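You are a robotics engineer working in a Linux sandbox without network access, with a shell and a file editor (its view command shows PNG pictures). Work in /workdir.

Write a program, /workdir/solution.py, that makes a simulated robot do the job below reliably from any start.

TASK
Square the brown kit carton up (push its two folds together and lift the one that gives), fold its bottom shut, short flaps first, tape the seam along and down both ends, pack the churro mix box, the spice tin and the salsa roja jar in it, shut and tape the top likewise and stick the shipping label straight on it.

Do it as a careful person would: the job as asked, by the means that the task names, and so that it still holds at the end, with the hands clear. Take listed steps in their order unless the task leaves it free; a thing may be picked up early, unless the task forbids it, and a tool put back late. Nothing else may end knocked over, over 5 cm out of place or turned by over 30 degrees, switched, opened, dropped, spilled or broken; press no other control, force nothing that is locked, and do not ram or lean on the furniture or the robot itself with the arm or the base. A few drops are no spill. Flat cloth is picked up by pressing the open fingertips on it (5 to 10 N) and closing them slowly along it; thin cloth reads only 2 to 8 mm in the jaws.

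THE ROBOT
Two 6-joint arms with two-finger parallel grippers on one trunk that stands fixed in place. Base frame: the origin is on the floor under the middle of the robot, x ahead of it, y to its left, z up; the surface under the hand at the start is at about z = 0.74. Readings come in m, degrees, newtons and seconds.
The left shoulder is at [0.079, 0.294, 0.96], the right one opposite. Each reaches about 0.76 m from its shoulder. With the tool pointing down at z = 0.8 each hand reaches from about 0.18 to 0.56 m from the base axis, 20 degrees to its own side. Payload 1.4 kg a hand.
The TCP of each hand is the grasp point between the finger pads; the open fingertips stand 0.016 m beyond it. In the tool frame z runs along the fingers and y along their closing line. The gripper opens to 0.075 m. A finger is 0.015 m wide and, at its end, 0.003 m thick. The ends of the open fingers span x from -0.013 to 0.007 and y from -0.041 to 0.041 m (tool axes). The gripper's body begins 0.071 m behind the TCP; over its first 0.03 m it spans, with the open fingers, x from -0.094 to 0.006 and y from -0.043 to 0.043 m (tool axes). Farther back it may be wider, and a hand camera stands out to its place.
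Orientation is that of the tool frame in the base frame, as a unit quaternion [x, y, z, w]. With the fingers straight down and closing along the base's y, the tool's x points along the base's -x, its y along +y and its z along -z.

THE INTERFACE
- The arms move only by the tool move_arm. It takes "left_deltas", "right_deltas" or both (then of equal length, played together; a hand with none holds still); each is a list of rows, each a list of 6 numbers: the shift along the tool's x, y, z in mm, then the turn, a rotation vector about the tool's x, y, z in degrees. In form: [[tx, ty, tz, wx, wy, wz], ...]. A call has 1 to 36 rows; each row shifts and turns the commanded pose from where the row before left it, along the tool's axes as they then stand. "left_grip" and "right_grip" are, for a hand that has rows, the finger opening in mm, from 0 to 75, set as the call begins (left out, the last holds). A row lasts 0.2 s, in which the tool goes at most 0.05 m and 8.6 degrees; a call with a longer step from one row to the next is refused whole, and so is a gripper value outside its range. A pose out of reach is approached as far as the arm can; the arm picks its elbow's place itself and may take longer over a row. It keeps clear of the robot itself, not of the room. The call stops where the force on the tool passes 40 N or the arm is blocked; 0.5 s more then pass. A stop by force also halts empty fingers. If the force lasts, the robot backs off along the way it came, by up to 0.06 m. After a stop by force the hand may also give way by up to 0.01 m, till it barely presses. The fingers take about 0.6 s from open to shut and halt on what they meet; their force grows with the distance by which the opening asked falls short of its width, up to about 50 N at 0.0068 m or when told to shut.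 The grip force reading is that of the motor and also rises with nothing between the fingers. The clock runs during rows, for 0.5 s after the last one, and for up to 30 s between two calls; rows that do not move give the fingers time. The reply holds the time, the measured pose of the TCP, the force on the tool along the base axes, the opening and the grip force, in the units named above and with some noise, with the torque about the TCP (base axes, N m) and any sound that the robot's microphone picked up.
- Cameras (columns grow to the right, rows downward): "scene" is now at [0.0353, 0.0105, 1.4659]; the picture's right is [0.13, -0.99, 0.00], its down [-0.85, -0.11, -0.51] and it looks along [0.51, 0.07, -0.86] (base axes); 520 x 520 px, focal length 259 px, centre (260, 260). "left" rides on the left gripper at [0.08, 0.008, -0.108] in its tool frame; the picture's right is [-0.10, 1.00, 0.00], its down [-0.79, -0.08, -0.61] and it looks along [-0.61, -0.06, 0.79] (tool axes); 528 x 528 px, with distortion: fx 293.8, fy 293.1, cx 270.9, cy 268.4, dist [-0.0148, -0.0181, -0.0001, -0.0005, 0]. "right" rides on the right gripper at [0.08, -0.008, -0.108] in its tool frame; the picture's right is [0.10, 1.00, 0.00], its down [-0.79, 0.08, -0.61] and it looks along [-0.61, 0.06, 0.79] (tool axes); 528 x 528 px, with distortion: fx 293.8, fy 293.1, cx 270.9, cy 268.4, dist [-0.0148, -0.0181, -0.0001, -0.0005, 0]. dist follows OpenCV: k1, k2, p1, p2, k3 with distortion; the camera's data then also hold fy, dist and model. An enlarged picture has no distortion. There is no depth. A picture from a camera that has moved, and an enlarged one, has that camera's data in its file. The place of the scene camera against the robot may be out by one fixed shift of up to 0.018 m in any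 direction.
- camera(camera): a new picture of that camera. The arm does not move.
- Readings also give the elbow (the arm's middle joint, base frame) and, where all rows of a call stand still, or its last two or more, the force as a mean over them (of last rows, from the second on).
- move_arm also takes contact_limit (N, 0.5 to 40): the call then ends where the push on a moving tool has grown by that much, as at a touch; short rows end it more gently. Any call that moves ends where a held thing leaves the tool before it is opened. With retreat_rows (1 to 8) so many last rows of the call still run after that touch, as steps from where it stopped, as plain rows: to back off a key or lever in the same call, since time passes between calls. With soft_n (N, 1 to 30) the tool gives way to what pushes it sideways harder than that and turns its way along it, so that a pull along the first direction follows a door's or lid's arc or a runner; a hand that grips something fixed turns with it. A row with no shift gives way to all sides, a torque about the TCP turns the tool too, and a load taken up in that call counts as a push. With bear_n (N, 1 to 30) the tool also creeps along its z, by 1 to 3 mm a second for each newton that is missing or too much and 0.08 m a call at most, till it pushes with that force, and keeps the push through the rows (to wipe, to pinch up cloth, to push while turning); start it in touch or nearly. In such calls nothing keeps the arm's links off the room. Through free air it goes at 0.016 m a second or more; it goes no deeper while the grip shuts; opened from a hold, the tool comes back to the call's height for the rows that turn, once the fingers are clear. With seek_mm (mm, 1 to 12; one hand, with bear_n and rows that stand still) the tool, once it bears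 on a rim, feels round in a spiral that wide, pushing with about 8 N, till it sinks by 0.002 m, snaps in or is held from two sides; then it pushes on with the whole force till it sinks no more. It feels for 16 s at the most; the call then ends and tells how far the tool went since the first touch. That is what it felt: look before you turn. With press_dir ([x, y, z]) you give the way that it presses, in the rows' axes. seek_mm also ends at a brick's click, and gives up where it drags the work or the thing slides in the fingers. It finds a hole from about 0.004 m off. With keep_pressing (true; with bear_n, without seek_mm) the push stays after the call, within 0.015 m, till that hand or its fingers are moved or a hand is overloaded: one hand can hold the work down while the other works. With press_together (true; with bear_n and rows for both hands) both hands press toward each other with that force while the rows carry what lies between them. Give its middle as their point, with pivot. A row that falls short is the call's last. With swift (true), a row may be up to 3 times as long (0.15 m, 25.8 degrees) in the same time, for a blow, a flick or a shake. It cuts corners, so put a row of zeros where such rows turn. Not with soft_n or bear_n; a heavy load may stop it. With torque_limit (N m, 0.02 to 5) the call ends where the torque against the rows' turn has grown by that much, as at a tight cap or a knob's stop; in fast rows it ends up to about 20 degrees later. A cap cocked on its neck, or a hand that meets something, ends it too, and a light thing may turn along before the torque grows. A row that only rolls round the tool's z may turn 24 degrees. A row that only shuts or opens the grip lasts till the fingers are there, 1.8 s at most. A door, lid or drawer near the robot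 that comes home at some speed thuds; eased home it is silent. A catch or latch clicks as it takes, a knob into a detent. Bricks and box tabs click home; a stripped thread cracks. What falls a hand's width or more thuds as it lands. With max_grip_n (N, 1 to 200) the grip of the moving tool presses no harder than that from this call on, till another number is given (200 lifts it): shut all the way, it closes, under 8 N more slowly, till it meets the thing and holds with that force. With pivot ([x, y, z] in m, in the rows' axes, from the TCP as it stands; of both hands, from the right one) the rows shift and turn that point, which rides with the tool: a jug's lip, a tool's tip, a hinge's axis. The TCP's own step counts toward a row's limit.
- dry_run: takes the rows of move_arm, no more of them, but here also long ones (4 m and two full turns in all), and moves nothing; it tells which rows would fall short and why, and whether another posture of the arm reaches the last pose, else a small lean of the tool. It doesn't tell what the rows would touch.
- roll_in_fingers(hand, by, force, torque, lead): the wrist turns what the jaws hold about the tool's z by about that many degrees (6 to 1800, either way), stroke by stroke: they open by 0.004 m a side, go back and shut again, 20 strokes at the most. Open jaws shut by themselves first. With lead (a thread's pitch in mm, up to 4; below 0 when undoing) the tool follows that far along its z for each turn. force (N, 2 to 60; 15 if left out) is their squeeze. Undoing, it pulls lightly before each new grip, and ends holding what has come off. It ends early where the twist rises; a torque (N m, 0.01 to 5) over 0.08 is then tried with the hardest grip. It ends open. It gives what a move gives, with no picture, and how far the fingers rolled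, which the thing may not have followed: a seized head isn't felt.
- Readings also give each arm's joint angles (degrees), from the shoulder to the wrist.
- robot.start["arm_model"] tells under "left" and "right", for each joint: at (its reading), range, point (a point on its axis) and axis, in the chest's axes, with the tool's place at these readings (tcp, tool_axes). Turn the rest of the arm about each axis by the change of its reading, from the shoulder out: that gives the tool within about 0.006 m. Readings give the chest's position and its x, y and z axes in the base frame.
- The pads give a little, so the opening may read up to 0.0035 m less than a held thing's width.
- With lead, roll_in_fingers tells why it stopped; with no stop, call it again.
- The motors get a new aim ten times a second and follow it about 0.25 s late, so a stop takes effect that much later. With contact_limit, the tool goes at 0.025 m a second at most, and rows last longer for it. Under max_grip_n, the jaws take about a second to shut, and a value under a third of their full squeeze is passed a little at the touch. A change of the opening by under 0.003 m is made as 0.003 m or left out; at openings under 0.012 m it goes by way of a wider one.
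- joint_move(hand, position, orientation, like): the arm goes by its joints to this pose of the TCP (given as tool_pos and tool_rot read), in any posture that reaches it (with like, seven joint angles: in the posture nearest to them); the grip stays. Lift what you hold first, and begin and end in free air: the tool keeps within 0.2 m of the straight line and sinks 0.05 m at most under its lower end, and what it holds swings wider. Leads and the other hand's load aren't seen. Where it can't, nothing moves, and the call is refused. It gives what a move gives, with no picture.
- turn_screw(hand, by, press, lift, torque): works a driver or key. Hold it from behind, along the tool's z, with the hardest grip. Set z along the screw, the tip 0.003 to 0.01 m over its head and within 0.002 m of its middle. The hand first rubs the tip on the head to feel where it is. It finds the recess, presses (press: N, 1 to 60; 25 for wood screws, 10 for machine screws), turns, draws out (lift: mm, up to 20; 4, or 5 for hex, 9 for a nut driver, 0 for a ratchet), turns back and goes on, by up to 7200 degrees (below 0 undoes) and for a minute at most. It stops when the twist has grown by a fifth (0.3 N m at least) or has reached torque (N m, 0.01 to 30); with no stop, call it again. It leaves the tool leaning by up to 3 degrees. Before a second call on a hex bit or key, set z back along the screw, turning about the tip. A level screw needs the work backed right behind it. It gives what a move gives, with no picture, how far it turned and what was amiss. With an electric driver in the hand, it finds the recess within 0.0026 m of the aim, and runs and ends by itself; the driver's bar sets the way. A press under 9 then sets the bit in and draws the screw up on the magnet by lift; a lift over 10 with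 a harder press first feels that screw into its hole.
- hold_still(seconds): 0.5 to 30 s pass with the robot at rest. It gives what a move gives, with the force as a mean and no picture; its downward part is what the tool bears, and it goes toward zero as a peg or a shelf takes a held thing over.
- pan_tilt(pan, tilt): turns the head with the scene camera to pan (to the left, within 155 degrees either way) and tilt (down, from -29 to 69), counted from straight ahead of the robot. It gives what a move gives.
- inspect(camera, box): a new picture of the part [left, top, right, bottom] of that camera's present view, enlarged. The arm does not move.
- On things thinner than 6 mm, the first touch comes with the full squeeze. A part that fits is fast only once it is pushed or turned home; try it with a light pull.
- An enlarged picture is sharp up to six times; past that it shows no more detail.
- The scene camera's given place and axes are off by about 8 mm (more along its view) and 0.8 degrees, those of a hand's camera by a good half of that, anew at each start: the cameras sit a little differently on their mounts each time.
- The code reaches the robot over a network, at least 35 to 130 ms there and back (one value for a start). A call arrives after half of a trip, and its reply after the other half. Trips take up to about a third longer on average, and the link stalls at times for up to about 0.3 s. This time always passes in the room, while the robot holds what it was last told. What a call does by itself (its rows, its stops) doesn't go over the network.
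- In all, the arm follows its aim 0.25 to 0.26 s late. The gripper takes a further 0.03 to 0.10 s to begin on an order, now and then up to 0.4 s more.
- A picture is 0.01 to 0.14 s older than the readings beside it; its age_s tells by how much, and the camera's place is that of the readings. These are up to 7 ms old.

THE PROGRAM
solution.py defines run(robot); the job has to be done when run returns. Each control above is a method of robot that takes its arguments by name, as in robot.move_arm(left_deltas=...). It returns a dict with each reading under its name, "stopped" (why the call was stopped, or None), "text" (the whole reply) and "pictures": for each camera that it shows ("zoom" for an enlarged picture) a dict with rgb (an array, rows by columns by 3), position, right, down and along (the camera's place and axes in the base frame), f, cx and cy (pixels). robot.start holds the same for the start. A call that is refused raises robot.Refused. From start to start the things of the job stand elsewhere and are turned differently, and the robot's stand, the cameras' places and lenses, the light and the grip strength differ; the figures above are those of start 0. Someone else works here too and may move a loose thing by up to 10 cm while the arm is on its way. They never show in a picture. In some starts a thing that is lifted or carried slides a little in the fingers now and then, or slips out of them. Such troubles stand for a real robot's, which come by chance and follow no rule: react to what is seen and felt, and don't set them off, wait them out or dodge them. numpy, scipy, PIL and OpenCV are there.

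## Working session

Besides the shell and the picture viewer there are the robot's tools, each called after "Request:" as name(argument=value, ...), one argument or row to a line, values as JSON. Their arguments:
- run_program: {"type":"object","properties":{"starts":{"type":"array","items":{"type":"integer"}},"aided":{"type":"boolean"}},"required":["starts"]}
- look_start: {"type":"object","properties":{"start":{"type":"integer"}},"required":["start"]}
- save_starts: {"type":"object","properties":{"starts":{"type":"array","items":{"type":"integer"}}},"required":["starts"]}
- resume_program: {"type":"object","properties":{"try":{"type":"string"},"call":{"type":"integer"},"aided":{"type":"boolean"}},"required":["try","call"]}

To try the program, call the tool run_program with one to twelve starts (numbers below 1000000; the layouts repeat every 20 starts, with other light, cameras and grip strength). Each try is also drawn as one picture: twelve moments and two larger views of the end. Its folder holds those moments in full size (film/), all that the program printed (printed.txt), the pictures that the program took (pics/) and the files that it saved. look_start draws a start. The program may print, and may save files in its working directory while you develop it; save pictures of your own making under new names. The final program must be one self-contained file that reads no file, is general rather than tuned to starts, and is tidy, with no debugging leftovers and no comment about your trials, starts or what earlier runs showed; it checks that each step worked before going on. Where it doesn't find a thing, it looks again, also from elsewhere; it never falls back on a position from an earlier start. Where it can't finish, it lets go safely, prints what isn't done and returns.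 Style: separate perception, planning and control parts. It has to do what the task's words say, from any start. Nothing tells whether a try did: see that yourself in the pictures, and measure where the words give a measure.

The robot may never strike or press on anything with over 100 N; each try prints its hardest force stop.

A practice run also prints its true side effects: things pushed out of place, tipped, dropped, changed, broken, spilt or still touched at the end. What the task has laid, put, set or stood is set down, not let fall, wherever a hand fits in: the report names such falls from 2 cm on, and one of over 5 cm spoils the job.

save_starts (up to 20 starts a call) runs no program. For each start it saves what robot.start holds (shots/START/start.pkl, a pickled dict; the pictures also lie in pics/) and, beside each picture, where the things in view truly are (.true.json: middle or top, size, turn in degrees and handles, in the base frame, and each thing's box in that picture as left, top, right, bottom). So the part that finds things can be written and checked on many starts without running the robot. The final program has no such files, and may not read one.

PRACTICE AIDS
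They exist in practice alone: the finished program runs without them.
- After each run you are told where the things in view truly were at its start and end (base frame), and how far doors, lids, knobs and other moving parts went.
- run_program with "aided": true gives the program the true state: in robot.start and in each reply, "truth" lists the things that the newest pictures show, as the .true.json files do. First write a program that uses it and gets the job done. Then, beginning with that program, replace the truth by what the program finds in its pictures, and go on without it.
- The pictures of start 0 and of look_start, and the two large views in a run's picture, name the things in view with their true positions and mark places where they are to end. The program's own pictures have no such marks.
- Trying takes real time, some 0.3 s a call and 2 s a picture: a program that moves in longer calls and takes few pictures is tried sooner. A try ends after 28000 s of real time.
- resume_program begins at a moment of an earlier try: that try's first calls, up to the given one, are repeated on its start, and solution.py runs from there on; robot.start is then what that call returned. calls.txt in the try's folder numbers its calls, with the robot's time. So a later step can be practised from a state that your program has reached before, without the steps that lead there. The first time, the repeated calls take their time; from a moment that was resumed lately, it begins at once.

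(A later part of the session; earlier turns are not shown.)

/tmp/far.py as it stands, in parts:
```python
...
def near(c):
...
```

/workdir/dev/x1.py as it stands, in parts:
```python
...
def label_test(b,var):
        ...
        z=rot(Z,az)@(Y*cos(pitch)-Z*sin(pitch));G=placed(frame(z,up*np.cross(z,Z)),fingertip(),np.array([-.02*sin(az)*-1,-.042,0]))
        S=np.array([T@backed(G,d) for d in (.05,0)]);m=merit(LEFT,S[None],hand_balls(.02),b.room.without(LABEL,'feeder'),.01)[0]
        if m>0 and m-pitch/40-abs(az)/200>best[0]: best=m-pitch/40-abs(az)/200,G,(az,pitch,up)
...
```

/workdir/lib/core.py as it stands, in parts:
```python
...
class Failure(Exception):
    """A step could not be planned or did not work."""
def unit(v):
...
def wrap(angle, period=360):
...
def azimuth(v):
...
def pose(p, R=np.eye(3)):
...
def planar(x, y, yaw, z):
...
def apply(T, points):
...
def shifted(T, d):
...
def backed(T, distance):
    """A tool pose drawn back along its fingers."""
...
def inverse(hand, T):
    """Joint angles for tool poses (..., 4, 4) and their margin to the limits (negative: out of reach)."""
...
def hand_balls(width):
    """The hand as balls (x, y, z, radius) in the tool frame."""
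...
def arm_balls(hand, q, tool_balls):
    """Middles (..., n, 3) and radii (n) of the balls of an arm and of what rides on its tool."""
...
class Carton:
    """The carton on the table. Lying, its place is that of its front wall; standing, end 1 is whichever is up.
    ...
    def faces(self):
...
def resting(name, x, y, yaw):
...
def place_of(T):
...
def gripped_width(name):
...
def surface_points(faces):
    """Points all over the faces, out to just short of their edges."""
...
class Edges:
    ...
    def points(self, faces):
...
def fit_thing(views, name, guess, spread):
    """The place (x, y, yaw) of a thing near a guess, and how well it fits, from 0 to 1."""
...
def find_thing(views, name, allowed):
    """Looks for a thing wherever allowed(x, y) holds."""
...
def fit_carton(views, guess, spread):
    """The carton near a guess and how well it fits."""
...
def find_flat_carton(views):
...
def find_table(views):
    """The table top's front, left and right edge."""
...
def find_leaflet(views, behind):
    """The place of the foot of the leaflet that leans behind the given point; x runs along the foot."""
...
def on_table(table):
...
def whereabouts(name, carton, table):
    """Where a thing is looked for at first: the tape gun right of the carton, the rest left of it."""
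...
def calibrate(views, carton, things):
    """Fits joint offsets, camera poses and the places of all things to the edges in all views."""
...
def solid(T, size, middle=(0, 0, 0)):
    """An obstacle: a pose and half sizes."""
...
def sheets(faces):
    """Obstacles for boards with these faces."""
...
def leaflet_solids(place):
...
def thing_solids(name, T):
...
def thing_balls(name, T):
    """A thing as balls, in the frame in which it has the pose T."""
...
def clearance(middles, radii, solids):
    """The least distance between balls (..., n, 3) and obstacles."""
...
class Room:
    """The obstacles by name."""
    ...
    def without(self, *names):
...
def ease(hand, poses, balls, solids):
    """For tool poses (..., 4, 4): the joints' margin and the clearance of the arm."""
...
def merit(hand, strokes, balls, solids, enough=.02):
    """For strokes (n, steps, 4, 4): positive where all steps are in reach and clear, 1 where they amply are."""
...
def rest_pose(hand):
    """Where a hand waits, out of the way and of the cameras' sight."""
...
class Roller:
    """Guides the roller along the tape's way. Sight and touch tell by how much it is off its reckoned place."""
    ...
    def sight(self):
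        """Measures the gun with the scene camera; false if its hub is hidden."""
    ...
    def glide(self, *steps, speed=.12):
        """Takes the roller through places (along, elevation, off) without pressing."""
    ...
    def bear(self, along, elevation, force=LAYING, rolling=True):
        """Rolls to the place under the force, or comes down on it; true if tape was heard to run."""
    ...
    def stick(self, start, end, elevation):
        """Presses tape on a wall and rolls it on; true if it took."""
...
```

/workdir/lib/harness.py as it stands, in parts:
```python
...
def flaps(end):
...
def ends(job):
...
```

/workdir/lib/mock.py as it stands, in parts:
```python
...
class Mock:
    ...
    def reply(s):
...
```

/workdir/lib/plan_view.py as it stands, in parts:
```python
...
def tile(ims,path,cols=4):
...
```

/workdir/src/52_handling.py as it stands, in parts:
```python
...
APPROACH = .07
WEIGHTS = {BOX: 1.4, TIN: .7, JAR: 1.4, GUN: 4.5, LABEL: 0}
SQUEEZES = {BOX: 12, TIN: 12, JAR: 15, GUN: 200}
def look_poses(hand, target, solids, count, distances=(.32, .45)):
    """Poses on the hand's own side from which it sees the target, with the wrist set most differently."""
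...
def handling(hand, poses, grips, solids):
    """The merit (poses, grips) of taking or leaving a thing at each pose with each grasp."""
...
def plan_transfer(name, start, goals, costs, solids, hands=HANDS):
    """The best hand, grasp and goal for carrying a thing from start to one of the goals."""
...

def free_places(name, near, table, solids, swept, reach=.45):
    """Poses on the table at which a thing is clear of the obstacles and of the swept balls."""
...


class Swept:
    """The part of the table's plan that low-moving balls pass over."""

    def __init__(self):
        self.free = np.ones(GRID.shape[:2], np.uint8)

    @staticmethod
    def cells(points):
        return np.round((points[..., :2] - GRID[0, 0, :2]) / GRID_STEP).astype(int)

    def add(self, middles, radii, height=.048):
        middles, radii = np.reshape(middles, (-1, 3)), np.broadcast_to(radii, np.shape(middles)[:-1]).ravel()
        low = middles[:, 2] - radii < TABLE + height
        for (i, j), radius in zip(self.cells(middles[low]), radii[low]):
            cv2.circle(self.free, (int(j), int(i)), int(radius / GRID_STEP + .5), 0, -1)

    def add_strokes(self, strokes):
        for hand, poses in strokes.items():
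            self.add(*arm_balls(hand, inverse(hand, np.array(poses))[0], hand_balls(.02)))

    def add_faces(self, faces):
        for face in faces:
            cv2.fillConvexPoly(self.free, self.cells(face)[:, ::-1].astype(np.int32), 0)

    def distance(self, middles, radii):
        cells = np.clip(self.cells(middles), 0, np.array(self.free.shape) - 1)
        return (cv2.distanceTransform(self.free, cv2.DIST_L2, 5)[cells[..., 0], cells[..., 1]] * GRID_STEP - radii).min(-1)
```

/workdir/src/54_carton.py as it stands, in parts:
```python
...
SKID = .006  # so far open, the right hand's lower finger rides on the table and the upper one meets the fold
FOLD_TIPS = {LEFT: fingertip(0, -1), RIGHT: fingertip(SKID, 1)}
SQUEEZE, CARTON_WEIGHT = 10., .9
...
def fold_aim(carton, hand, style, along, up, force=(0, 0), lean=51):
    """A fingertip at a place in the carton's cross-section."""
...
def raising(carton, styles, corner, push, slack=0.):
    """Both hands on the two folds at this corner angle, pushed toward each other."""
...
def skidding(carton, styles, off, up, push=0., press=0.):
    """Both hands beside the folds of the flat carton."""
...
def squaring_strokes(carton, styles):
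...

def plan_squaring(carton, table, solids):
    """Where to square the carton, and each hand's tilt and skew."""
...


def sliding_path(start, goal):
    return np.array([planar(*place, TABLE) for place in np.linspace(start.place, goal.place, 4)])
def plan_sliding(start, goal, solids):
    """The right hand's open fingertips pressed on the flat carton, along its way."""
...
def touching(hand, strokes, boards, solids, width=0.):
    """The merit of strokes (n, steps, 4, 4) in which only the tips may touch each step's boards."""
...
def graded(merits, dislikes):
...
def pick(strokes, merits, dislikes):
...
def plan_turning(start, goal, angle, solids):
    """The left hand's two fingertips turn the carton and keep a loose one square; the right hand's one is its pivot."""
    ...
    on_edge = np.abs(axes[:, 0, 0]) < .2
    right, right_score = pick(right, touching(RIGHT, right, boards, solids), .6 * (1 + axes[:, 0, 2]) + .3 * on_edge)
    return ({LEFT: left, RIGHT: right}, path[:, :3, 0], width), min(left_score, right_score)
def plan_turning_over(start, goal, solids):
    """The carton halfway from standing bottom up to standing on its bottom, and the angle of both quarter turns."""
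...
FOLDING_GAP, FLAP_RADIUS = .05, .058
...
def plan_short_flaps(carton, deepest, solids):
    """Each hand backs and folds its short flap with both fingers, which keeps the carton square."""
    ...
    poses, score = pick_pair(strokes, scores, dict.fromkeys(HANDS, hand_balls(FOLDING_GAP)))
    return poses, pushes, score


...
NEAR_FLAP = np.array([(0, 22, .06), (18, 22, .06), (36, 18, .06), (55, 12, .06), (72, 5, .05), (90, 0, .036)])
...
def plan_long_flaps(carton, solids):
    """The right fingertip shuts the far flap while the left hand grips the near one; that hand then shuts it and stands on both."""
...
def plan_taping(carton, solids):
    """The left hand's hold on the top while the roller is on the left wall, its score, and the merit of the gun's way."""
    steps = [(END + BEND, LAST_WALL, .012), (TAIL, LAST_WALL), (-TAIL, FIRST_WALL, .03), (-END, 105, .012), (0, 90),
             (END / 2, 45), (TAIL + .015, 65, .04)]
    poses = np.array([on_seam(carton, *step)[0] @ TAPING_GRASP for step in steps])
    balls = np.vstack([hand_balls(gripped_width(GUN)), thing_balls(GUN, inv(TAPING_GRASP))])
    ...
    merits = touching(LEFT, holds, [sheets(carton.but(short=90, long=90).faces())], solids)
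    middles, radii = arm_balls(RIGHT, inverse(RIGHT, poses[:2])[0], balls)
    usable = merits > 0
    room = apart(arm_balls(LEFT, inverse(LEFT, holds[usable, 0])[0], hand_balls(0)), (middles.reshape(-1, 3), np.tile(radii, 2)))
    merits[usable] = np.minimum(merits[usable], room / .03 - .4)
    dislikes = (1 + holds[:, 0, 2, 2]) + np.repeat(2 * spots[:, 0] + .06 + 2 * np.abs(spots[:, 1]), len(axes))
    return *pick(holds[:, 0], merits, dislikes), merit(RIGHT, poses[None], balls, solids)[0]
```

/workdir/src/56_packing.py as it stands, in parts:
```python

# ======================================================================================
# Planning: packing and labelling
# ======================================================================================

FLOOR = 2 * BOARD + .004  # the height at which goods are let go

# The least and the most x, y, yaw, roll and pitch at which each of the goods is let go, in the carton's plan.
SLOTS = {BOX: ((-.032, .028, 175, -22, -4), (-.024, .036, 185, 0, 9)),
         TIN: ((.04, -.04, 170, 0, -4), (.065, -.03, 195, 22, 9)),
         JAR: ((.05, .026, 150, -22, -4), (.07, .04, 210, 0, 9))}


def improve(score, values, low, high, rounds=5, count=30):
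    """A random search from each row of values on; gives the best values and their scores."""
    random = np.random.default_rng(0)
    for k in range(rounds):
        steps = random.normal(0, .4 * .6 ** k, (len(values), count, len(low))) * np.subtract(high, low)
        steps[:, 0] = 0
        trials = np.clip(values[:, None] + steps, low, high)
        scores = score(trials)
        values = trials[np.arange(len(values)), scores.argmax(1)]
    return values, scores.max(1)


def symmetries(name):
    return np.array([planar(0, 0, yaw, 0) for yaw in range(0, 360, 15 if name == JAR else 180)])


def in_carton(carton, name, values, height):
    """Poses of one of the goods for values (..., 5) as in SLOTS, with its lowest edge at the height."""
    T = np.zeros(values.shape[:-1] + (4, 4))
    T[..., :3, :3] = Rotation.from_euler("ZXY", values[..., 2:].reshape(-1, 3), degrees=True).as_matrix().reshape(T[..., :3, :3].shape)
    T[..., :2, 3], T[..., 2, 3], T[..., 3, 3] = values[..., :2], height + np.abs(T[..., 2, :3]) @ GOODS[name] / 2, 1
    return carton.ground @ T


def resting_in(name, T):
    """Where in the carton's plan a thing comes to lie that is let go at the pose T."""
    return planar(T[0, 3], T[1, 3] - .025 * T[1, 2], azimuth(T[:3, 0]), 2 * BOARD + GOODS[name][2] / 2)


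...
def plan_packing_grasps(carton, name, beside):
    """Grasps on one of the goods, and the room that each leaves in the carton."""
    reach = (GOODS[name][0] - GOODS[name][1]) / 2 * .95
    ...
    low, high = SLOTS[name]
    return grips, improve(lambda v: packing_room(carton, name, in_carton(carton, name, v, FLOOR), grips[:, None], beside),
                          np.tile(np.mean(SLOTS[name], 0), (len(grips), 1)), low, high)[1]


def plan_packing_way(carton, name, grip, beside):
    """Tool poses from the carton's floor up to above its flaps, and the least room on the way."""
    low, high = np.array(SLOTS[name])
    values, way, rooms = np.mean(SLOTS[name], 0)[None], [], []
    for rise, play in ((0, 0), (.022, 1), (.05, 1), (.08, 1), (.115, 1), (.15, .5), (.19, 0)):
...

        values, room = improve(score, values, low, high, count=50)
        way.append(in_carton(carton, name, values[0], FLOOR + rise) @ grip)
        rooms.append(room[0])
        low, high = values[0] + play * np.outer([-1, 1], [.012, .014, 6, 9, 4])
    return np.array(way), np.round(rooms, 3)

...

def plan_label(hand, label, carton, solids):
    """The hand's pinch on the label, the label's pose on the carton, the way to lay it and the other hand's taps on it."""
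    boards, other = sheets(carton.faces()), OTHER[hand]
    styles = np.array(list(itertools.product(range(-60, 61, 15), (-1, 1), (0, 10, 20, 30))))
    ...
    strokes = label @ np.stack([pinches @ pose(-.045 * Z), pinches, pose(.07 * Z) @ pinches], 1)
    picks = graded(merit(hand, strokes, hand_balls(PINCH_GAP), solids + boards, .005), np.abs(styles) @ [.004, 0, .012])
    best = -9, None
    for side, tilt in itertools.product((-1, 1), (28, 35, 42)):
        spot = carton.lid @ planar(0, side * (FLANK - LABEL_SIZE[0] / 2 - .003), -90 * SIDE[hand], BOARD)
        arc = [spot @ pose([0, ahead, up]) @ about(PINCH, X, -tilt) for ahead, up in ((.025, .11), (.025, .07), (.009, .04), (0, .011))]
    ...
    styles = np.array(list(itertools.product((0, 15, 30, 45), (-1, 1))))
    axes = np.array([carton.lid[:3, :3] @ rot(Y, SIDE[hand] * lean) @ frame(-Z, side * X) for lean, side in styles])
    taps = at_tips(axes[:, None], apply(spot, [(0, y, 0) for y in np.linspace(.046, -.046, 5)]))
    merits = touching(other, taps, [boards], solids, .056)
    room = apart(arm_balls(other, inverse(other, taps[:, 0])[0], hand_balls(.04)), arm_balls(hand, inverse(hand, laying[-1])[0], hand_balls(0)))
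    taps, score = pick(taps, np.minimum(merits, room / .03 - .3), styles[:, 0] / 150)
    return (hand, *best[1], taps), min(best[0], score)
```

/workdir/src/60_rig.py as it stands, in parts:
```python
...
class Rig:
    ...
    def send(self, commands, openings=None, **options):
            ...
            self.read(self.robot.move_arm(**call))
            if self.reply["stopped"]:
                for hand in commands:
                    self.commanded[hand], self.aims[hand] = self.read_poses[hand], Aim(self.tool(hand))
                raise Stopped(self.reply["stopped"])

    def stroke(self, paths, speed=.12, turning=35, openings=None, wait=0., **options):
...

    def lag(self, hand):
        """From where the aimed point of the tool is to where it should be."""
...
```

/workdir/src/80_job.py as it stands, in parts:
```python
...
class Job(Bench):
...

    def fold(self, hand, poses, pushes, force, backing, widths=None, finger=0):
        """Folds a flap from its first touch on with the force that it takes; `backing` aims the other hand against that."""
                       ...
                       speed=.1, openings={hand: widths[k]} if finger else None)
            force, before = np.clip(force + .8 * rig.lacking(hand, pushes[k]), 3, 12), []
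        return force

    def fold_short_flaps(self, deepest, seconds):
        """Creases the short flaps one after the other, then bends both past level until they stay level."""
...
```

```bash
cd /workdir && ./tr 031 start42 'long' 150 | cut -d' ' -f3- | head -20; ./tr 022 start42 'square|slide' 150 | cut -d' ' -f3- | head; grep -h -o 'stopped.*' runs/02[12]*/log.txt | cut -c1-220 | sort | uniq -c | sort -rn | head -8
```

```text
body/shut_long_flaps/travel L lag[-1 -3 1] F[1 1 2] w60 R lag[-0 -3 3] F[0 7 2] w0 | [350 -118 866] -88 90 c87 [-1 92 -1 94]  
body/shut_long_flaps/stroke L lag[1 -2 0] F[3 1 2] w60 | [350 -118 866] -88 90 c87 [-1 92 -1 94]  
body/shut_long_flaps/grip L lag[1 -2 -0] F[1 2 1] w3 | [354 -118 866] -88 90 c87 [-0 92 -1 94]  
shut_long_flaps/fold/stroke R lag[4 -7 -10] F[0 12 2] w0 L lag[-2 2 -2] F[-2 -8 2] w3 | [355 -118 866] -89 89 c87 [1 92 26 94]  
shut_long_flaps/fold/stroke R lag[4 7 -3] F[1 11 4] w0 L lag[-1 -5 -3] F[-2 -5 5] w3 | [348 -118 866] -89 89 c87 [3 92 29 94]  
shut_long_flaps/fold/stroke R lag[5 13 1] F[0 8 7] w0 L lag[-1 -8 -3] F[0 -1 6] w3 | [344 -118 866] -89 90 c87 [2 92 46 94]  
shut_long_flaps/fold/stroke R lag[5 10 -4] F[-0 3 5] w0 L lag[-1 -9 -3] F[2 0 5] w3 | [344 -118 866] -89 90 c87 [2 92 86 94]  
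body/shut_long_flaps/stroke L lag[0 -9 -2] F[-2 -2 0] w3 R lag[7 8 -10] F[-1 -1 8] w0 | [344 -118 866] -89 90 c87 [2 92 90 94]  
body/shut_long_flaps/grip L lag[2 -2 -1] F[0 0 0] w60 | [344 -118 866] -89 90 c87 [1 92 90 94]  
shut_long_flaps/fold/stroke L lag[-6 -5 -10] F[2 -3 4] w61 R lag[7 7 -10] F[-2 6 10] w0 | [351 -111 866] -95 90 c88 [11 92 90 94]  
shut_long_flaps/fold/stroke L lag[-5 -16 -6] F[-2 -8 6] w61 R lag[7 8 -10] F[-1 3 9] w0 | [353 -111 866] -95 90 c88 [15 92 90 94]  
shut_long_flaps/fold/stroke L lag[-3 -11 -6] F[-1 -8 6] w60 R lag[7 8 -10] F[-1 6 11] w0 | [354 -111 866] -95 90 c88 [48 92 90 94]  
shut_long_flaps/fold/stroke L lag[-2 -10 -12] F[0 -5 6] w50 R lag[7 7 -10] F[0 4 11] w0 | [353 -110 866] -95 90 c88 [82 92 90 94]  
shut_long_flaps/fold/stroke L lag[-3 -11 -1] F[-2 -4 8] w36 R lag[7 7 -10] F[-0 1 11] w0 | [352 -110 866] -95 90 c88 [90 92 90 94]  
body/shut_long_flaps/stroke L lag[-3 -13 -4] F[0 -0 17] w36 R lag[-1 -0 -3] F[-1 4 0] w0 | [353 -110 866] -96 90 c88 [90 92 90 94]  
prepare/slide_flat/travel R lag[-2 1 4] F[0 -1 0] w75 | [500 -180 742] -90 0 c2 [0 -0 0 0]  
prepare/slide_flat/stroke R lag[3 -1 -2] F[0 1 -1] w75 | [406 -152 742] -100 0 c2 [0 -0 0 0]  
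prepare/slide_flat/travel R lag[-1 -1 -5] F[0 1 1] w75 | [406 -152 742] -100 0 c2 [0 -0 0 0]  
prepare/square/travel L lag[1 -1 -2] F[-1 -3 0] w37 R lag[2 -1 1] F[-1 -0 0] w7 | [406 -152 742] -100 0 c2 [0 -0 0 0]  
prepare/square/stroke L lag[-6 -3 -2] F[-2 2 4] w0 R lag[6 1 5] F[0 -0 5] w7 | [406 -152 742] -100 0 c2 [0 -0 0 0]  
prepare/square/stroke L lag[7 -5 -1] F[-11 -6 3] w0 R lag[-8 -2 6] F[16 3 -0] w6 | [402 -152 742] -101 0 c18 [0 -0 0 0]  
prepare/square/stroke L lag[5 -5 -1] F[-6 -1 3] w0 R lag[-1 -2 1] F[8 2 3] w7 | [402 -152 742] -101 0 c50 [0 -0 0 0]  
prepare/square/stroke L lag[1 -4 -2] F[-0 3 -0] w0 R lag[4 -6 0] F[2 2 3] w7 | [398 -157 749] -103 3 c134 [0 -0 0 0]  
prepare/square/stroke L lag[3 -2 -3] F[1 1 3] w0 R lag[-0 1 3] F[-2 -4 0] w7 | [402 -144 742] -102 0 c88 [0 0 0 -0]  
prepare/square/stroke L lag[1 -1 -3] F[-1 4 -2] w0 R lag[-0 0 2] F[-1 -2 -0] w7 | [402 -144 742] -102 0 c88 [0 0 0 -0]  
      4 stopped"])
      1 stopped move_arm stopped in row 6 (right hand): the force on the tool passed its limit at 40 N (the readings are from after the stop); the commanded pose is now the measured one
      1 stopped move_arm stopped in row 5 (left hand): the held thing left the tool; the commanded pose is now the measured one
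      1 stopped move_arm stopped in row 4 (right hand): the held thing left the tool; the commanded pose is now the measured one
      1 stopped move_arm stopped in row 3 (left hand): the arm was blocked (hand on something outside); the commanded pose is now the measured one
      1 stopped in row 6 (right hand): the force on the tool passed its limit at 40 N (the readings are from after the stop); the commanded pose is now the measured one
      1 stopped in row 5 (left hand): the held thing left the tool; the commanded pose is now the measured one
      1 stopped in row 4 (right hand): the held thing left the tool; the commanded pose is now the measured one
```

```bash
cd /workdir && python - <<'E'
p='src/56_packing.py';s=open(p).read()
s=s.replace('def plan_label(hand, label, carton, solids):','def plan_label(label, carton, solids):').replace('''"""The hand's pinch on the label, the label's pose on the carton, the way to lay it and the other hand's taps on it."""
    boards, other = sheets(carton.faces()), OTHER[hand]''','''"""The left hand's pinch, the label's pose in it and on the carton, the way to lay it and the right hand's taps on it."""
    boards = sheets(carton.faces())''')
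a=s.index('def plan_label');t=s[a:]
for x,y in (('merit(hand,','merit(LEFT,'),('-90 * SIDE[hand]','-90'),('SIDE[hand] * lean','lean'),('touching(other,','touching(RIGHT,'),('arm_balls(other, inverse(other,','arm_balls(RIGHT, inverse(RIGHT,'),('arm_balls(hand, inverse(hand,','arm_balls(LEFT, inverse(LEFT,'),('(hand, *best[1], taps)','(*best[1], taps)')): t=t.replace(x,y)
s=s[:a]+t
s=s.replace('range(0, 360, 15 if name == JAR else 180)','range(0, 360, 30 if name == JAR else 180)')
s=s.replace('''    """Grasps on one of the goods, and the room that each leaves in the carton."""''','''    """The best grasps on one of the goods, and the room that each leaves in the carton."""''')
s=s.replace('''    return grips, improve(lambda v: packing_room(carton, name, in_carton(carton, name, v, FLOOR), grips[:, None], beside),
                          np.tile(np.mean(SLOTS[name], 0), (len(grips), 1)), low, high)[1]
''','''    rooms = improve(lambda v: packing_room(carton, name, in_carton(carton, name, v, FLOOR), grips[:, None], beside),
                    np.tile(np.mean(SLOTS[name], 0), (len(grips), 1)), low, high)[1]
    best = [k for k in np.argsort(-rooms)[:3 if name == JAR else 6] if rooms[k] > min(.004, rooms.max() - .002)]
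    return grips[best], rooms[best]


def packing_picks(name, poses, grips, rooms, solids):
    """Scores (poses, symmetries, grips) for picking one of the goods up with each packing grasp."""
    turned = symmetries(name)[:, None] @ grips
    picks = handling(LEFT, poses, turned.reshape(-1, 4, 4), solids).reshape(len(poses), len(turned), -1)
    return graded(np.minimum(picks, .4), -100 * rooms)
''')
s=s.replace('''    """Tool poses from the carton's floor up to above its flaps, and the least room on the way."""''','''    """Tool poses from the carton's floor up to above its flaps."""''')
s=s.replace('values, way, rooms = np.mean(SLOTS[name], 0)[None], [], []','values, way = np.mean(SLOTS[name], 0)[None], []').replace('values, room = improve(score, values, low, high, count=50)','values = improve(score, values, low, high, count=50)[0]').replace('        rooms.append(room[0])\n','').replace('return np.array(way), np.round(rooms, 3)','return np.array(way)')
open(p,'w').write(s)

p='src/54_carton.py';s=open(p).read()
a=s.index('def plan_squaring(');b=s.index('def sliding_path')
s=s[:a]+'''def plan_squaring(places, table, solids):
    """For each place of the flat carton: each hand's tilt and skew for squaring it there, and a score."""
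    styles = {LEFT: [(tilt, skew) for tilt in (0, 10, 20) for skew in (-15, 0, 15)], RIGHT: [(0, skew) for skew in (-25, -12, 0)]}
    origin = Carton((0, 0, 0), corner=FLAT)
    strokes = {hand: np.array([squaring_strokes(origin, dict.fromkeys(HANDS, style))[hand] for style in styles[hand]])
               for hand in HANDS}
    dislikes = {hand: np.abs(np.array(styles[hand]) - [10 * (hand == LEFT), 0]).sum(1) / 100 for hand in HANDS}
    outline = surface_points(origin.faces())
    for place in places:
        T = planar(*place, 0)
        if min(apply(T, [[-.14, 0, 0], [.29, 0, 0]])[:, 0]) < table[0] + .04 or clearance(apply(T, outline), .008, solids[1:]) < 0:
            yield None, -9
        else:
            scores = {hand: graded(merit(hand, T @ strokes[hand], hand_balls(0), solids, .005), dislikes[hand]) for hand in HANDS}
            yield {hand: styles[hand][scores[hand].argmax()] for hand in HANDS}, sum(s.max() for s in scores.values())


'''+s[b:]
open(p,'w').write(s)

p='src/52_handling.py';s=open(p).read()
a=s.index('class Swept:')
s=s[:a]+'''class Swept:
    """What will pass over the table: the arms on their strokes, and the carton."""

    def __init__(self, strokes=(), cartons=()):
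        self.strokes, self.cartons = list(strokes), list(cartons)

    def __add__(self, other):
        return Swept(self.strokes + other.strokes, self.cartons + other.cartons)

    @staticmethod
    def cells(points):
        return np.round((points[..., :2] - GRID[0, 0, :2]) / GRID_STEP).astype(int)

    def distance(self, middles, radii):
        """How far a thing of these balls (..., n, 3) lies from all that passes lower than its top."""
        top, free = (middles[..., 2] + radii).max(initial=TABLE) + .01, np.ones(GRID.shape[:2], np.uint8)
        for hand, poses in self.strokes:
            passing, sizes = arm_balls(hand, inverse(hand, np.array(poses))[0], hand_balls(.05))
            sections = sizes ** 2 - np.maximum(passing[..., 2] - top, 0) ** 2
            for (i, j), section in zip(self.cells(passing[sections > 0]), sections[sections > 0]):
                cv2.circle(free, (int(j), int(i)), int(np.sqrt(section) / GRID_STEP + .5), 0, -1)
        for carton in self.cartons:
            cv2.fillConvexPoly(free, cv2.convexHull(self.cells(carton.faces().reshape(-1, 3))[:, ::-1].astype(np.int32)), 0)
        cells = np.clip(self.cells(middles), 0, np.array(free.shape) - 1)
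        return (cv2.distanceTransform(free, cv2.DIST_L2, 5)[cells[..., 0], cells[..., 1]] * GRID_STEP - radii).min(-1)

    def room(self, name, poses):
        """The distance of a thing at each of these poses (..., 4, 4)."""
        return self.distance(*balls_at(name, poses))
'''
a=s.index('def free_places');b=s.index('class Swept')
s=s[:a]+'''def balls_at(name, poses):
    balls = thing_balls(name, np.eye(4))
    return balls[:, :3] @ np.swapaxes(poses[..., :3, :3], -1, -2) + poses[..., None, :3, 3], balls[:, 3]


def free_places(name, near, table, solids, swept, reach=.4):
    """Poses on the table at which a thing is clear of the obstacles and of all that will pass."""
    front, left, right = table
    step, yaws = {GUN: (.04, range(0, 360, 15)), JAR: (.015, [0])}.get(name, (.02, range(0, 360, 30)))
    poses = np.array([resting(name, x, y, yaw) for x in np.arange(front + .04, .68, step) for y in np.arange(left - .04, right, -step)
                      if np.hypot(x - near[0], y - near[1]) < reach for yaw in yaws])
    middles, radii = balls_at(name, poses)
    keep = ((middles[..., :2] - radii[:, None] > [front + .01, right + .01]) & (middles[..., 1:2] + radii[:, None] < left - .01)).all((1, 2))
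    keep[keep] = swept.distance(middles[keep], radii) > .012
    keep[keep] = clearance(middles[keep], radii, solids) > .015
    return poses[keep]


'''+s[b:]
open(p,'w').write(s)

open('src/58_places.py','w').write('''

# ======================================================================================
# Planning: where on the table each part of the job is done
# ======================================================================================

def turning_sweep(start, goal, angle, solids):
    (poses, lengthwise, _), _ = plan_turning(start, goal, angle, solids)
    strokes = [(hand, [shifted(T, -SIDE[hand] * off * along) for T, along in zip(poses[hand], lengthwise) for off in (0, .03)])
               for hand in HANDS]
    return Swept(strokes, [start, goal])


def plan_standing(lying, goal, solids):
    """The angle by which to roll the squared carton onto one of its ends."""
    return max((-90, 90), key=lambda angle: plan_turning(lying, goal, angle, solids)[1] - angle / 300)


class Places:
    """The carton's places for squaring, taping, packing and labelling."""

    def __init__(self, flat, table, solids):
        front = table[0]
        self.taping = np.array([max(.425, front + .105), -.165, -82])
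        self.labelling = [self.taping, self.taping + [0, -.035, 17], self.taping + [0, -.06, 0], self.taping + [0, .08, 0]]
        packings = [(x, y, -88) for y in (-.035, -.06) for x in (.4, .38, .36) for x in [max(x, front + .1)]]
        self.packing = np.array(max(packings, key=lambda place: min(
            clearance(surface_points(Carton(place, ON_BOTTOM).faces()), 0, solids[1:]), .055)))
        places = [flat.place, *itertools.product(np.arange(.34, .51, .03), np.arange(-.14, .05, .03), (-100, -90, -80))]
        plans = list(plan_squaring(places, table, solids))
        scores = [score - 1.5 * flat.off(place) - .1 * (k > 0) for k, (place, (_, score)) in enumerate(zip(places, plans))]
        if max(scores) < -3:
            raise Failure("there is no place to square the carton")
        best = np.argmax(scores)
        self.squaring, (styles, self.squaring_score) = np.array(places[best]), plans[best]
        lying, standing = Carton(self.squaring), Carton(self.taping, ON_FLAPS)
        packing = Carton(self.packing, ON_BOTTOM)
        self.early = Swept(squaring_strokes(flat.but(place=self.squaring), styles).items(),
                           [flat.but(place=place) for place in np.linspace(flat.place, self.squaring, 5)])
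        self.early += turning_sweep(lying, standing, plan_standing(lying, standing, solids), solids)
        self.late = self.turning_over_sweep(standing, solids) + turning_sweep(packing, Carton(self.taping, ON_BOTTOM), 0, solids)

    def turning_over_sweep(self, standing, solids):
        standing, packing = standing.but(short=90, long=90), Carton(self.packing, ON_BOTTOM)
        (lying, angle), _ = plan_turning_over(standing, packing, solids)
        return turning_sweep(standing, lying, angle, solids) + turning_sweep(lying, packing, angle, solids)
''')

p='src/60_rig.py';s=open(p).read()
s=s.replace('''            if self.reply["stopped"]:
                for hand in commands:
                    self.commanded[hand], self.aims[hand] = self.read_poses[hand], Aim(self.tool(hand))
                raise Stopped(self.reply["stopped"])
''','''            stop = self.reply["stopped"]
            if stop:
                self.commanded.update({hand: self.read_poses[hand] for hand in commands})
                if "held thing" in stop and not any(self.loads[hand] for hand in commands):
                    done = first + int(next((word for word in stop.split() if word.isdigit()), ROWS_A_CALL))
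                    return self.send(self.paced({hand: poses[done:] or poses[-1:] for hand, poses in commands.items()}), **options)
                self.aims.update({hand: Aim(self.tool(hand)) for hand in commands})
                raise Stopped(stop)
''')
s=s.replace('''    def lag(self, hand):''','''    def holds(self, hand):
        """Whether the jaws are still as far apart as their load keeps them."""
        load = self.loads[hand]
        return load is not None and (load.name == LABEL or abs(self.widths[hand] - gripped_width(load.name)) < .007)

    def idle(self, hand):
        return self.loads[hand] is None and not self.aims[hand].force.any()

    def lag(self, hand):''')
open(p,'w').write(s)
E
cat > src/70_bench.py <<'E'


# ======================================================================================
# Control: keeping track of the things on the table, and carrying them
# ======================================================================================

SURE = .4  # the least fit at which a thing counts as seen
NEAR, FAR = (.02, .02, 8), (.12, .12, 30)


def planned(plan, score, what):
    if score <= -9:
        raise Failure(f"no way to {what}")
    return plan


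class Bench:
    def __init__(self, robot):
        self.room = Room()
        self.rig = Rig(robot, self.room)
        self.table = None
        self.carton = None
        self.poses, self.homes = {}, {}
        self.packed = {}  # poses in the carton
        self.lost = set()

    def rest(self, *hands):
        goals = {hand: rest_pose(hand) for hand in hands if gap(self.rig.tool(hand), rest_pose(hand))[0] > .04}
        if goals:
            self.rig.travel(goals)

    def idle_hands(self):
        return [hand for hand in HANDS if self.rig.idle(hand)]

    def overview(self):
        return [self.rig.view("scene", CORNERS * [.3, .24, .04] + [.5, y, TABLE + .04]) for y in (.25, -.17, -.6)]

    def survey(self):
        """Finds all things and calibrates the arms and cameras on them."""
        rig, room = self.rig, self.room
        room.solids["unknown"] = UNKNOWN
        rig.face_table()
        rig.travel({hand: rest_pose(hand) for hand in HANDS}, dict.fromkeys(HANDS, OPEN))
        views = self.overview()
        self.table, (carton, fit) = find_table(views), find_flat_carton(views)
        if fit < .15:
            raise Failure("the flat carton is not to be seen")
        carton = carton.place
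        found = {name: find_thing(views, name, whereabouts(name, carton, self.table)) for name in SHAPES}
        looks = [look_poses(hand, apply(planar(*carton, TABLE), [.075 - .11 * SIDE[hand], 0, 0]), room.without(), 5)
                 for hand in HANDS]
        for poses in zip(*looks):
            rig.travel(dict(zip(HANDS, poses)))
            views += [rig.view(hand) for hand in HANDS]
        calibration, carton, places, share = calibrate(views, carton, {n: p for n, (p, q) in found.items() if q > SURE})
        if share < .6:
            raise Failure("the cameras do not agree on the things' places")
        rig.recalibrate(calibration)
        self.table = find_table(views[:3])
        room.solids[LEAFLET] = leaflet_solids(find_leaflet(views[:3], carton)[0])
        self.note_carton(Carton(carton, corner=FLAT))
        self.poses = {}
        for name, place in places.items():
            self.confirm(name, views, resting(name, *place))
        for name in sorted(set(SHAPES) - set(self.poses)):
            self.find(name, whereabouts(name, carton, self.table), views)
        room.solids["feeder"] = [solid(self.poses[LABEL], FEEDER_SIZE, FEEDER_MIDDLE)]
        del room.solids["unknown"]

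    def note(self, name, T):
        self.poses[name], self.room.solids[name] = T, thing_solids(name, T)
        self.lost.discard(name)

    def note_carton(self, carton):
        self.carton, self.room.solids["carton"] = carton, sheets(carton.faces())

    def sight_carton(self, *guesses):
        """The best fit of the carton in a new view, near the first guess or else far around all."""
        views = [self.rig.view("scene", self.carton.T[:3, 3] + CORNERS * [.2, .25, .1])]
        fits = [fit_carton(views, guesses[0], NEAR)]
        if fits[0][1] < .5:
            fits += [fit_carton(views, guess, FAR) for guess in guesses]
        return max(fits, key=lambda found: found[1])

    def see_carton(self, *other_guesses):
        """Measures the carton, with the idle hands out of the way where they hide too much of it."""
        carton, fit = self.sight_carton(self.carton, *other_guesses)
        if fit < SURE and self.idle_hands():
            self.rest(*self.idle_hands())
            carton, fit = self.sight_carton(self.carton, *other_guesses)
        if fit > .22:
            self.note_carton(carton)
        return fit > .22

    def expect_carton(self):
        """Makes sure that the carton has stayed in its place while the hands came to it."""
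        carton, fit = self.sight_carton(self.carton)
        if fit > SURE and carton.off(self.carton.place) > .016:
            self.note_carton(carton)
            raise Failure("the carton is not where it was")

    def confirm(self, name, views, T):
        """Whether the views show the thing about at this pose; if so, its true pose is noted."""
        place, fit = fit_thing(views, name, place_of(T), (.012, .012, 8))
        if fit > SURE:
            self.note(name, resting(name, *place))
        return fit > SURE

    def find(self, name, where=None, views=()):
        """Looks for a thing with the scene camera, then with the idle hands from above."""
        rig, where = self.rig, where or on_table(self.table)
        others = [apply(T, ROLL * (other == GUN)) for other, T in self.poses.items()
                  if other != name and other in self.room.solids]

        def allowed(x, y):
            return np.all([where(x, y)] + [np.hypot(x - p[0], y - p[1]) > .035 for p in others], 0)

        if not views:
            self.rest(*self.idle_hands())
        views = list(views) or self.overview()
        lookouts = [(hand, np.array([self.table[0] + depth, SIDE[hand] * y, TABLE]))
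                    for hand in sorted(self.idle_hands(), reverse=name == GUN)
                    for depth, y in ((.15, .15), (.25, .05), (.15, .35 if hand == LEFT else .5))]
        for hand, target in [(None, None)] + lookouts:
            if hand:
                self.rest(*set(self.idle_hands()) - {hand})
                rig.travel({hand: look_poses(hand, target, self.room.without(), 1)[0]})
                views.append(rig.view(hand))
            place, fit = max((find_thing(some, name, allowed) for some in (views, views[-1:])), key=lambda found: found[1])
            if fit > SURE:
                return self.note(name, resting(name, *place))
        raise Failure(f"the {name} is not to be seen")

    def take(self, hand, name, grasp):
        """Picks a thing up; false if it is not where it was or is missed."""
        rig = self.rig
        rig.travel({hand: backed(self.poses[name] @ grasp, APPROACH)}, {hand: OPEN})
        if not self.confirm(name, [rig.view(hand)], self.poses[name]):
            return False
        at = self.poses[name] @ grasp
        rig.stroke({hand: [backed(at, .045), at]}, wait=.2)
        if gap(rig.tool(hand), at)[0] < .012:
            rig.grip({hand: 0}, max_grip_n=SQUEEZES[name])
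            if abs(rig.widths[hand] - gripped_width(name)) < .006:
                del self.room.solids[name]
                self.homes.setdefault(name, self.poses[name])
                rig.loads[hand] = Load(name, inv(rig.tool(hand)) @ self.poses[name], WEIGHTS[name], ROLL * (name == GUN))
                rig.stroke({hand: [shifted(at, (.05 if name == GUN else .02) * Z)]})
                return True
        rig.grip({hand: OPEN}, max_grip_n=200)
        rig.stroke({hand: [backed(at, APPROACH)]})
        return False

    def put(self, hand, goal):
        """Sets what the hand holds down at the goal and backs away."""
        rig, load = self.rig, self.rig.loads[hand]
        at = goal @ inv(load.T)
        rig.travel({hand: shifted(at, (.04 if load.name == GUN else .02) * Z)})
        rig.stroke({hand: [shifted(at, -.002 * Z)]}, speed=.08)
        if not rig.holds(hand):
            raise Failure(f"the {load.name} has slipped out of the fingers")
        rig.loads[hand] = None
        rig.stroke({hand: [at]})
        rig.grip({hand: OPEN}, max_grip_n=200)
        self.note(load.name, resting(load.name, *place_of(rig.tool(hand) @ load.T)))
        rig.stroke({hand: [backed(at, APPROACH)]}, speed=.2)
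        if not self.confirm(load.name, [rig.view(hand)], self.poses[load.name]):
            self.find(load.name)

    def carry(self, name, choose, hands=HANDS):
        """Carries a thing to the best of the goals; choose() gives these and their costs."""
        for _ in range(3):
            hand, grasp, goal = plan_transfer(name, self.poses[name], *choose(), self.room.without(name), hands)
            self.rest(*set(self.idle_hands()) - {hand})
            if self.take(hand, name, grasp):
                return self.put(hand, goal)
            self.find(name)
        raise Failure(f"the {name} could not be picked up")

    def back_off(self):
        """Draws the hands back from whatever they touch, each the way that gains it most room."""
        rig, solids = self.rig, self.room.without()
        for hand in HANDS:
            if rig.loads[hand] and not rig.holds(hand):
                self.lost.add(rig.loads[hand].name)
                rig.loads[hand] = None
            if not rig.loads[hand] and rig.openings[hand] < rig.widths[hand] - .0015:
                rig.grip({hand: min(rig.widths[hand] + .015, OPEN)}, max_grip_n=200)
        rig.stroke({hand: [rig.tool(hand)] for hand in HANDS})
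        for _ in range(3):
            paths = {}
            for hand in HANDS:
                T = rig.tool(hand)
                ways = unit([Z, -T[:3, 2], Z - T[:3, 2], Z - T[:3, 2] + SIDE[hand] * Y - X])
                margin, room = ease(hand, np.array([T] + [shifted(T, .045 * way) for way in ways]), rig.balls(hand), solids)
                if room[0] < .025 and (margin[1:] > 0).any():
                    paths[hand] = [shifted(T, .045 * ways[room[1:].argmax()])]
            if paths:
                rig.stroke(paths, speed=.08)

    def let_go(self):
        """Frees the hands, sets down what they hold and takes them to their rests."""
        self.back_off()
        for hand in HANDS:
            load = self.rig.loads[hand]
            if load and load.name != LABEL:
                self.put(hand, self.poses[load.name])
        self.rest(*HANDS)
E
python - <<'E'
p='/workdir/src/80_job.py';s=open(p).read()
fold=s[s.index('    def fold(self'):s.index('    def fold_short_flaps')]
head='''

# ======================================================================================
# Control: the steps of the job
# ======================================================================================

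def in_step(steps):
    """From a list of aims for both hands to a list for each hand."""
    return {hand: [step[hand] for step in steps] for hand in HANDS}


def effort(goals, start, turning=1 / 300):
    """A cost for carrying a thing from its start to each goal."""
    turns = wrap(np.degrees(np.arctan2(goals[:, 1, 0], goals[:, 0, 0])) - azimuth(start[:3, 0]))
    return 2 * np.linalg.norm(goals[:, :3, 3] - start[:3, 3], axis=1) + turning * np.abs(turns)


class Job(Bench):
    def __init__(self, robot):
        super().__init__(robot)
        self.places = None
        self.creased = False  # whether the upper short flaps stay level

    def fixtures(self):
        return self.room.without("carton", GUN, *GOODS)

    # ---- making room ----

    def parking(self, name, swept):
        """Places for one of the goods outside the swept part; best are those that will do until it is packed."""
        start, packing = self.poses[name], Carton(self.places.packing, ON_BOTTOM)
        goals = free_places(name, start[:2, 3], self.table, self.room.without(name, "table"), swept)
        costs = effort(goals, start) - 4 * goals[:, 1, 3] + 2 * (self.places.late.room(name, goals) < .012)
        best = np.argsort(costs)[:400]
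        goals, costs = goals[best], costs[best]
        if len(goals):
            solids = self.room.without(name, "carton") + sheets(packing.faces())
            picks = packing_picks(name, goals, *plan_packing_grasps(packing, name, []), solids).max((1, 2))
            costs = costs - np.clip(picks, -.5, 1.2)
        return goals, costs

    def clear(self, swept):
        """Moves the goods out of the swept part of the table, in whichever order works."""
        failure = None
        for name in 2 * sorted(set(GOODS) - set(self.packed), key=lambda name: -self.poses[name][1, 3]):
            if swept.room(name, self.poses[name]) < .004:
                try:
                    plan_transfer(name, self.poses[name], *self.parking(name, swept), self.room.without(name))
                except Failure as error:
                    failure = error
                    continue
                self.carry(name, lambda: self.parking(name, swept))
        if any(swept.room(name, self.poses[name]) < -.012 for name in set(GOODS) - set(self.packed)):
            raise failure or Failure("the goods are in the way")

    def stage_gun(self, swept):
        """Lays the gun clear of the swept part, so that it can be taken with the grasp for taping."""
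        def solids():
            return self.room.without(GUN) + sheets(Carton(self.places.taping, ON_FLAPS).faces())

        def choose():
            goals = free_places(GUN, self.poses[GUN][:2, 3], self.table, solids()[1:], swept, .3)
            goals = goals[handling(RIGHT, goals, TAPING_GRASP[None], solids())[:, 0] > .5]
            return goals, effort(goals, self.poses[GUN], 1 / 200)

        if handling(RIGHT, self.poses[GUN][None], TAPING_GRASP[None], solids())[0, 0] < .15 or swept.room(GUN, self.poses[GUN]) < 0:
            self.carry(GUN, choose, [RIGHT])

    def return_gun(self):
        home = self.homes[GUN]
        shifts = np.array(list(itertools.product((-.015, 0, .015), (-.015, 0, .015), (-10, 0, 10))))
        goals = np.array([resting(GUN, *(place_of(home) + shift)) for shift in shifts])
        for _ in range(3):
            if gap(self.poses[GUN] @ pose(ROLL), home @ pose(ROLL))[0] < .035 and np.less(gap(self.poses[GUN], home), (.035, 18)).all():
                return
            self.carry(GUN, lambda: (goals, np.abs(shifts) @ [15, 15, .03]), [RIGHT])
        raise Failure("the tape gun is not back in its place")

    # ---- squaring ----

    def slide_flat(self, goal):
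        """Draws the flat carton to the goal under the right hand's fingertips."""
        rig = self.rig
        self.rest(LEFT)
        poses = planned(*plan_sliding(self.carton, goal, self.room.without("carton")), "reach the flat carton")
        force = 6 * (.4 * unit(poses[-1][:3, 3] - poses[0][:3, 3]) - Z)
        rig.travel({RIGHT: shifted(poses[0], .03 * Z)}, {RIGHT: OPEN})
        self.expect_carton()
        rig.stroke({RIGHT: [poses[0], Aim(poses[0], -6 * Z), *(Aim(T, force) for T in poses[1:]),
                            poses[-1], shifted(poses[-1], .03 * Z)]}, speed=.08)
        self.note_carton(goal)
        self.rest(RIGHT)
        self.see_carton()

    def square_up(self):
        """Makes room, brings the flat carton within reach of both hands and squares it."""
        if self.carton.corner > 70:
            return
        if self.places is None or self.carton.off(self.places.flat) > .03 < self.carton.off(self.places.squaring):
            self.places = Places(self.carton.but(corner=FLAT), self.table, self.fixtures())
        places = self.places
        self.clear(places.early)
        self.stage_gun(places.early + places.late)
        for slides in range(4):
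            (styles, score), = plan_squaring([self.carton.place], self.table, self.room.without("carton"))
            if score > places.squaring_score - .4 * (1 + slides) and self.carton.off(places.squaring) < .025 + .01 * slides:
                return self.square(styles)
            self.slide_flat(Carton(places.squaring, corner=FLAT))
        raise Failure("the flat carton does not come to its place")

    def break_open(self, styles):
        """Feels for the table beside both folds, pushes these together and lifts the right one."""
        rig, carton = self.rig, self.carton
        floors = dict.fromkeys(HANDS, 0.)

        def on_floor(*steps):
            return in_step([{hand: Aim(shifted(aim.T, floors[hand] * Z), aim.force, aim.at) for hand, aim in step.items()} for step in steps])

        rig.travel({hand: aim.T for hand, aim in skidding(carton, styles, .02, .04).items()}, {LEFT: 0, RIGHT: SKID})
        self.expect_carton()
        for _ in range(2):
            rig.stroke(on_floor(skidding(carton, styles, .02, 0, 0, 2.5)), speed=.08)
            floors = {hand: np.clip(floors[hand] - rig.lag(hand)[2], -.012, .012) for hand in HANDS}
        steps = [skidding(carton, styles, 0, 0, push, 2.5) for push in (0, 5, 8, 13)]
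        for step, up, push in zip(steps[2:], (.04, .05), (8, 13)):
            step[RIGHT] = fold_aim(carton, RIGHT, styles[RIGHT], .257, up, (-push, 0))
        rig.stroke(on_floor(*steps), speed=.04)

    def square(self, styles):
        """Raises the right fold and bends the corners past square until they stay so."""
        rig, carton = self.rig, self.carton
        if carton.corner < 12:
            self.break_open(styles)
        else:
            rig.travel({hand: aim.T for hand, aim in raising(carton, styles, carton.corner, 0, .02).items()}, {LEFT: 0, RIGHT: SKID})
            rig.stroke(in_step([raising(carton, styles, carton.corner, 0)]), speed=.06)
        rig.stroke(in_step([raising(carton, styles, max(corner, carton.corner), push) for corner, push in ((35, 13), (50, 9))]), speed=.06)
        if np.linalg.norm(np.subtract(*(apply(rig.tool(hand), FOLD_TIPS[hand]) for hand in HANDS))) > .35:
            raise Failure("the carton did not open")
        rig.stroke(in_step([raising(carton, styles, *step) for step in ((70, 5), (90, 3), (112, 3), (130, 3))]), speed=.08)
        rig.pause(5)
        steps = [raising(carton, styles, corner, 0, .018) for corner in (115, 95, 70)]
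        self.note_carton(Carton(carton.place))
        rig.stroke(in_step(steps + [{hand: backed(aim.T, .04) for hand, aim in steps[-1].items()}]), speed=.15)
        self.see_carton(*self.other_states())
        if self.carton.corner < 70:
            raise Failure("the carton does not stay square")

    # ---- turning ----

    def turn(self, goal, angle):
        """Takes the carton by its ends, rolls it about its length and sets it down at the goal."""
        rig, start = self.rig, self.carton
        poses, lengthwise, width = planned(*plan_turning(start, goal, angle, self.room.without("carton")), "turn the carton")
        weight = CARTON_WEIGHT + sum(WEIGHTS[name] for name in self.packed)

        def aims(k, off=0., push=0., lift=0.):
            return {hand: Aim(shifted(poses[hand][k], -SIDE[hand] * off * lengthwise[k]), SIDE[hand] * push * lengthwise[k] + lift * Z)
                    for hand in HANDS}

        rig.travel({hand: aim.T for hand, aim in aims(0, .025).items()}, {LEFT: width, RIGHT: 0})
        self.expect_carton()
        rig.stroke(in_step([aims(0), aims(0, 0, SQUEEZE)]), speed=.06)
        if abs((rig.lag(LEFT) - rig.lag(RIGHT)) @ lengthwise[0]) > .025:
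            raise Failure("the hands did not meet the carton's ends")
        rig.stroke(in_step([aims(k, 0, SQUEEZE, weight / 2) for k in range(1, len(lengthwise) - 1)] + [aims(-1, 0, SQUEEZE)]), speed=.1)
        self.note_carton(goal)
        rig.stroke(in_step([aims(-1), aims(-1, .03)]), speed=.08)
        self.see_carton(*[start.but(place=goal.place)] * bool(angle))
        if self.carton.stance != goal.stance:
            raise Failure("the carton did not turn")

    def shift(self, place, within=.02):
        if self.carton.off(place) > within:
            self.turn(self.carton.but(place=place), 0)

    def stand_up(self):
        """Stands the squared carton on one end at the taping place."""
        if self.carton.stance == LYING:
            self.square_up()
            goal = Carton(self.places.taping, ON_FLAPS)
            self.turn(goal, plan_standing(self.carton, goal, self.room.without("carton")))

    def turn_over(self):
        """Stands the carton on its taped bottom, in two quarter turns."""
        goal = Carton(self.places.packing, ON_BOTTOM)
        if self.carton.stance == ON_FLAPS:
            self.clear(self.places.turning_over_sweep(self.carton, self.fixtures()))
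            self.turn(*planned(*plan_turning_over(self.carton, goal, self.room.without("carton")), "turn the carton over"))
        if self.carton.stance == LYING:
            self.turn(goal, 90 if self.carton.base else -90)
        self.shift(goal.place, .035)

    # ---- folding and taping ----

'''
fold=fold.replace('''            force, before = np.clip(''','''            if rig.lag(hand) @ pushes[k] < .024:
                force, before = np.clip(''').replace('''3, 12), []
''','''3, 12), []
            else:
                raise Failure("a flap does not give")
''')
fold=fold.replace('''            if rig.lag(hand) @ pushes[k] < .024:
                force, before = np.clip(force + .8 * rig.lacking(hand, pushes[k]), 3, 12), []
            else:
                raise Failure("a flap does not give")
''','''            if rig.lag(hand) @ pushes[k] > .028:
                raise Failure("a flap does not give")
            force, before = np.clip(force + .8 * rig.lacking(hand, pushes[k]), 3, 12), []
''')
tail='''    def fold_short_flaps(self):
        """Creases the short flaps one after the other, then bends both past level until they stay level."""
        rig = self.rig
        deepest, seconds = (134, 24) if self.packed else (140, 10)
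        poses, pushes = planned(*plan_short_flaps(self.carton.but(short=0), deepest, self.room.without("carton")), "fold the short flaps")
        rig.travel({LEFT: poses[LEFT][0], RIGHT: poses[RIGHT][2]}, dict.fromkeys(HANDS, FOLDING_GAP))
        self.expect_carton()
        self.note_carton(self.carton.but(short=60))
        forces = {RIGHT: self.fold(RIGHT, poses[RIGHT][3:7], pushes[RIGHT][3:7], 4.5, lambda level: Aim(poses[LEFT][1], level))}

        def holding(level):
            return Aim(poses[RIGHT][6], level + max(.9 * forces[RIGHT] - level @ pushes[RIGHT][6], 0) / pushes[RIGHT][6][2] * Z)

        rig.stroke({LEFT: [poses[LEFT][1], poses[LEFT][2]], RIGHT: [holding(0 * Z)]})
        forces[LEFT] = self.fold(LEFT, poses[LEFT][3:7], pushes[LEFT][3:7], forces[RIGHT], holding)
        forces = np.full(2, np.mean(list(forces.values())))
        for k in (7, 8, 9, 9):
            rig.stroke({hand: [Aim(poses[hand][k], force * pushes[hand][k])] for hand, force in zip(HANDS, forces)}, speed=.1)
            forces = np.clip(forces + [.8 * rig.lacking(hand, pushes[hand][k]) for hand in HANDS], 2, 9)
            forces = np.clip(forces, forces.mean() - .6, forces.mean() + .6)
        rig.pause(seconds)
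        self.creased = max(rig.lag(hand) @ pushes[hand][9] for hand in HANDS) < .012
        rig.stroke({hand: [*poses[hand][[8, 7, 6, 4]], shifted(poses[hand][4], .04 * Z)] for hand in HANDS}, speed=.15)
        if not self.creased:
            raise Failure("the short flaps did not go down far enough")
        self.note_carton(self.carton.but(short=90))
        self.see_carton()

    def shut_long_flaps(self):
        """Folds the far long flap, then the near one; the left hand stays on both of them."""
        rig = self.rig
        (far, far_pushes), grip, (near, near_pushes) = planned(*plan_long_flaps(self.carton, self.room.without("carton")),
                                                                "fold the long flaps")
        rig.travel({LEFT: shifted(grip, .065 * Z), RIGHT: far[0]}, {LEFT: NEAR_FLAP[0, 2], RIGHT: 0})
        self.expect_carton()
        rig.stroke({LEFT: [grip]})
        rig.grip({LEFT: .001}, max_grip_n=200)
        self.creased = False
        force = self.fold(RIGHT, far[1:], far_pushes[1:], 6.5, lambda level: Aim(grip, level - 5 * Z))
        rig.stroke({LEFT: [grip], RIGHT: [Aim(far[-1], -20 * Z)]})
        rig.grip({LEFT: NEAR_FLAP[0, 2]})
        finger = np.sign(near[0][:3, 1] @ -near_pushes[0])
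        self.fold(LEFT, near, near_pushes, force, lambda level: Aim(far[-1], .75 * level - 20 * Z), NEAR_FLAP[:, 2], finger)
        rig.stroke({LEFT: [Aim(near[-1], -17 * Z)], RIGHT: [backed(far[-1], .05)]}, speed=.1)
        if rig.lag(LEFT)[2] < -.012:
            raise Failure("the long flaps do not lie flat")
        self.note_carton(self.carton.but(short=90, long=90))

    def take_gun(self):
        for _ in range(3):
            self.stage_gun(Swept(cartons=[self.carton]))
            try:
                if self.take(RIGHT, GUN, TAPING_GRASP):
                    return
            except Stopped:
                self.rig.loads[RIGHT] = None
            self.find(GUN)
        raise Failure("the tape gun could not be picked up")

    def tape(self):
        """Runs one strip up the right wall, along the seam and down the left wall, and cuts it; true if it took."""
        rig = self.rig
        self.see_carton()
        roller, brink = Roller(rig, self.carton), END + BEND + .012
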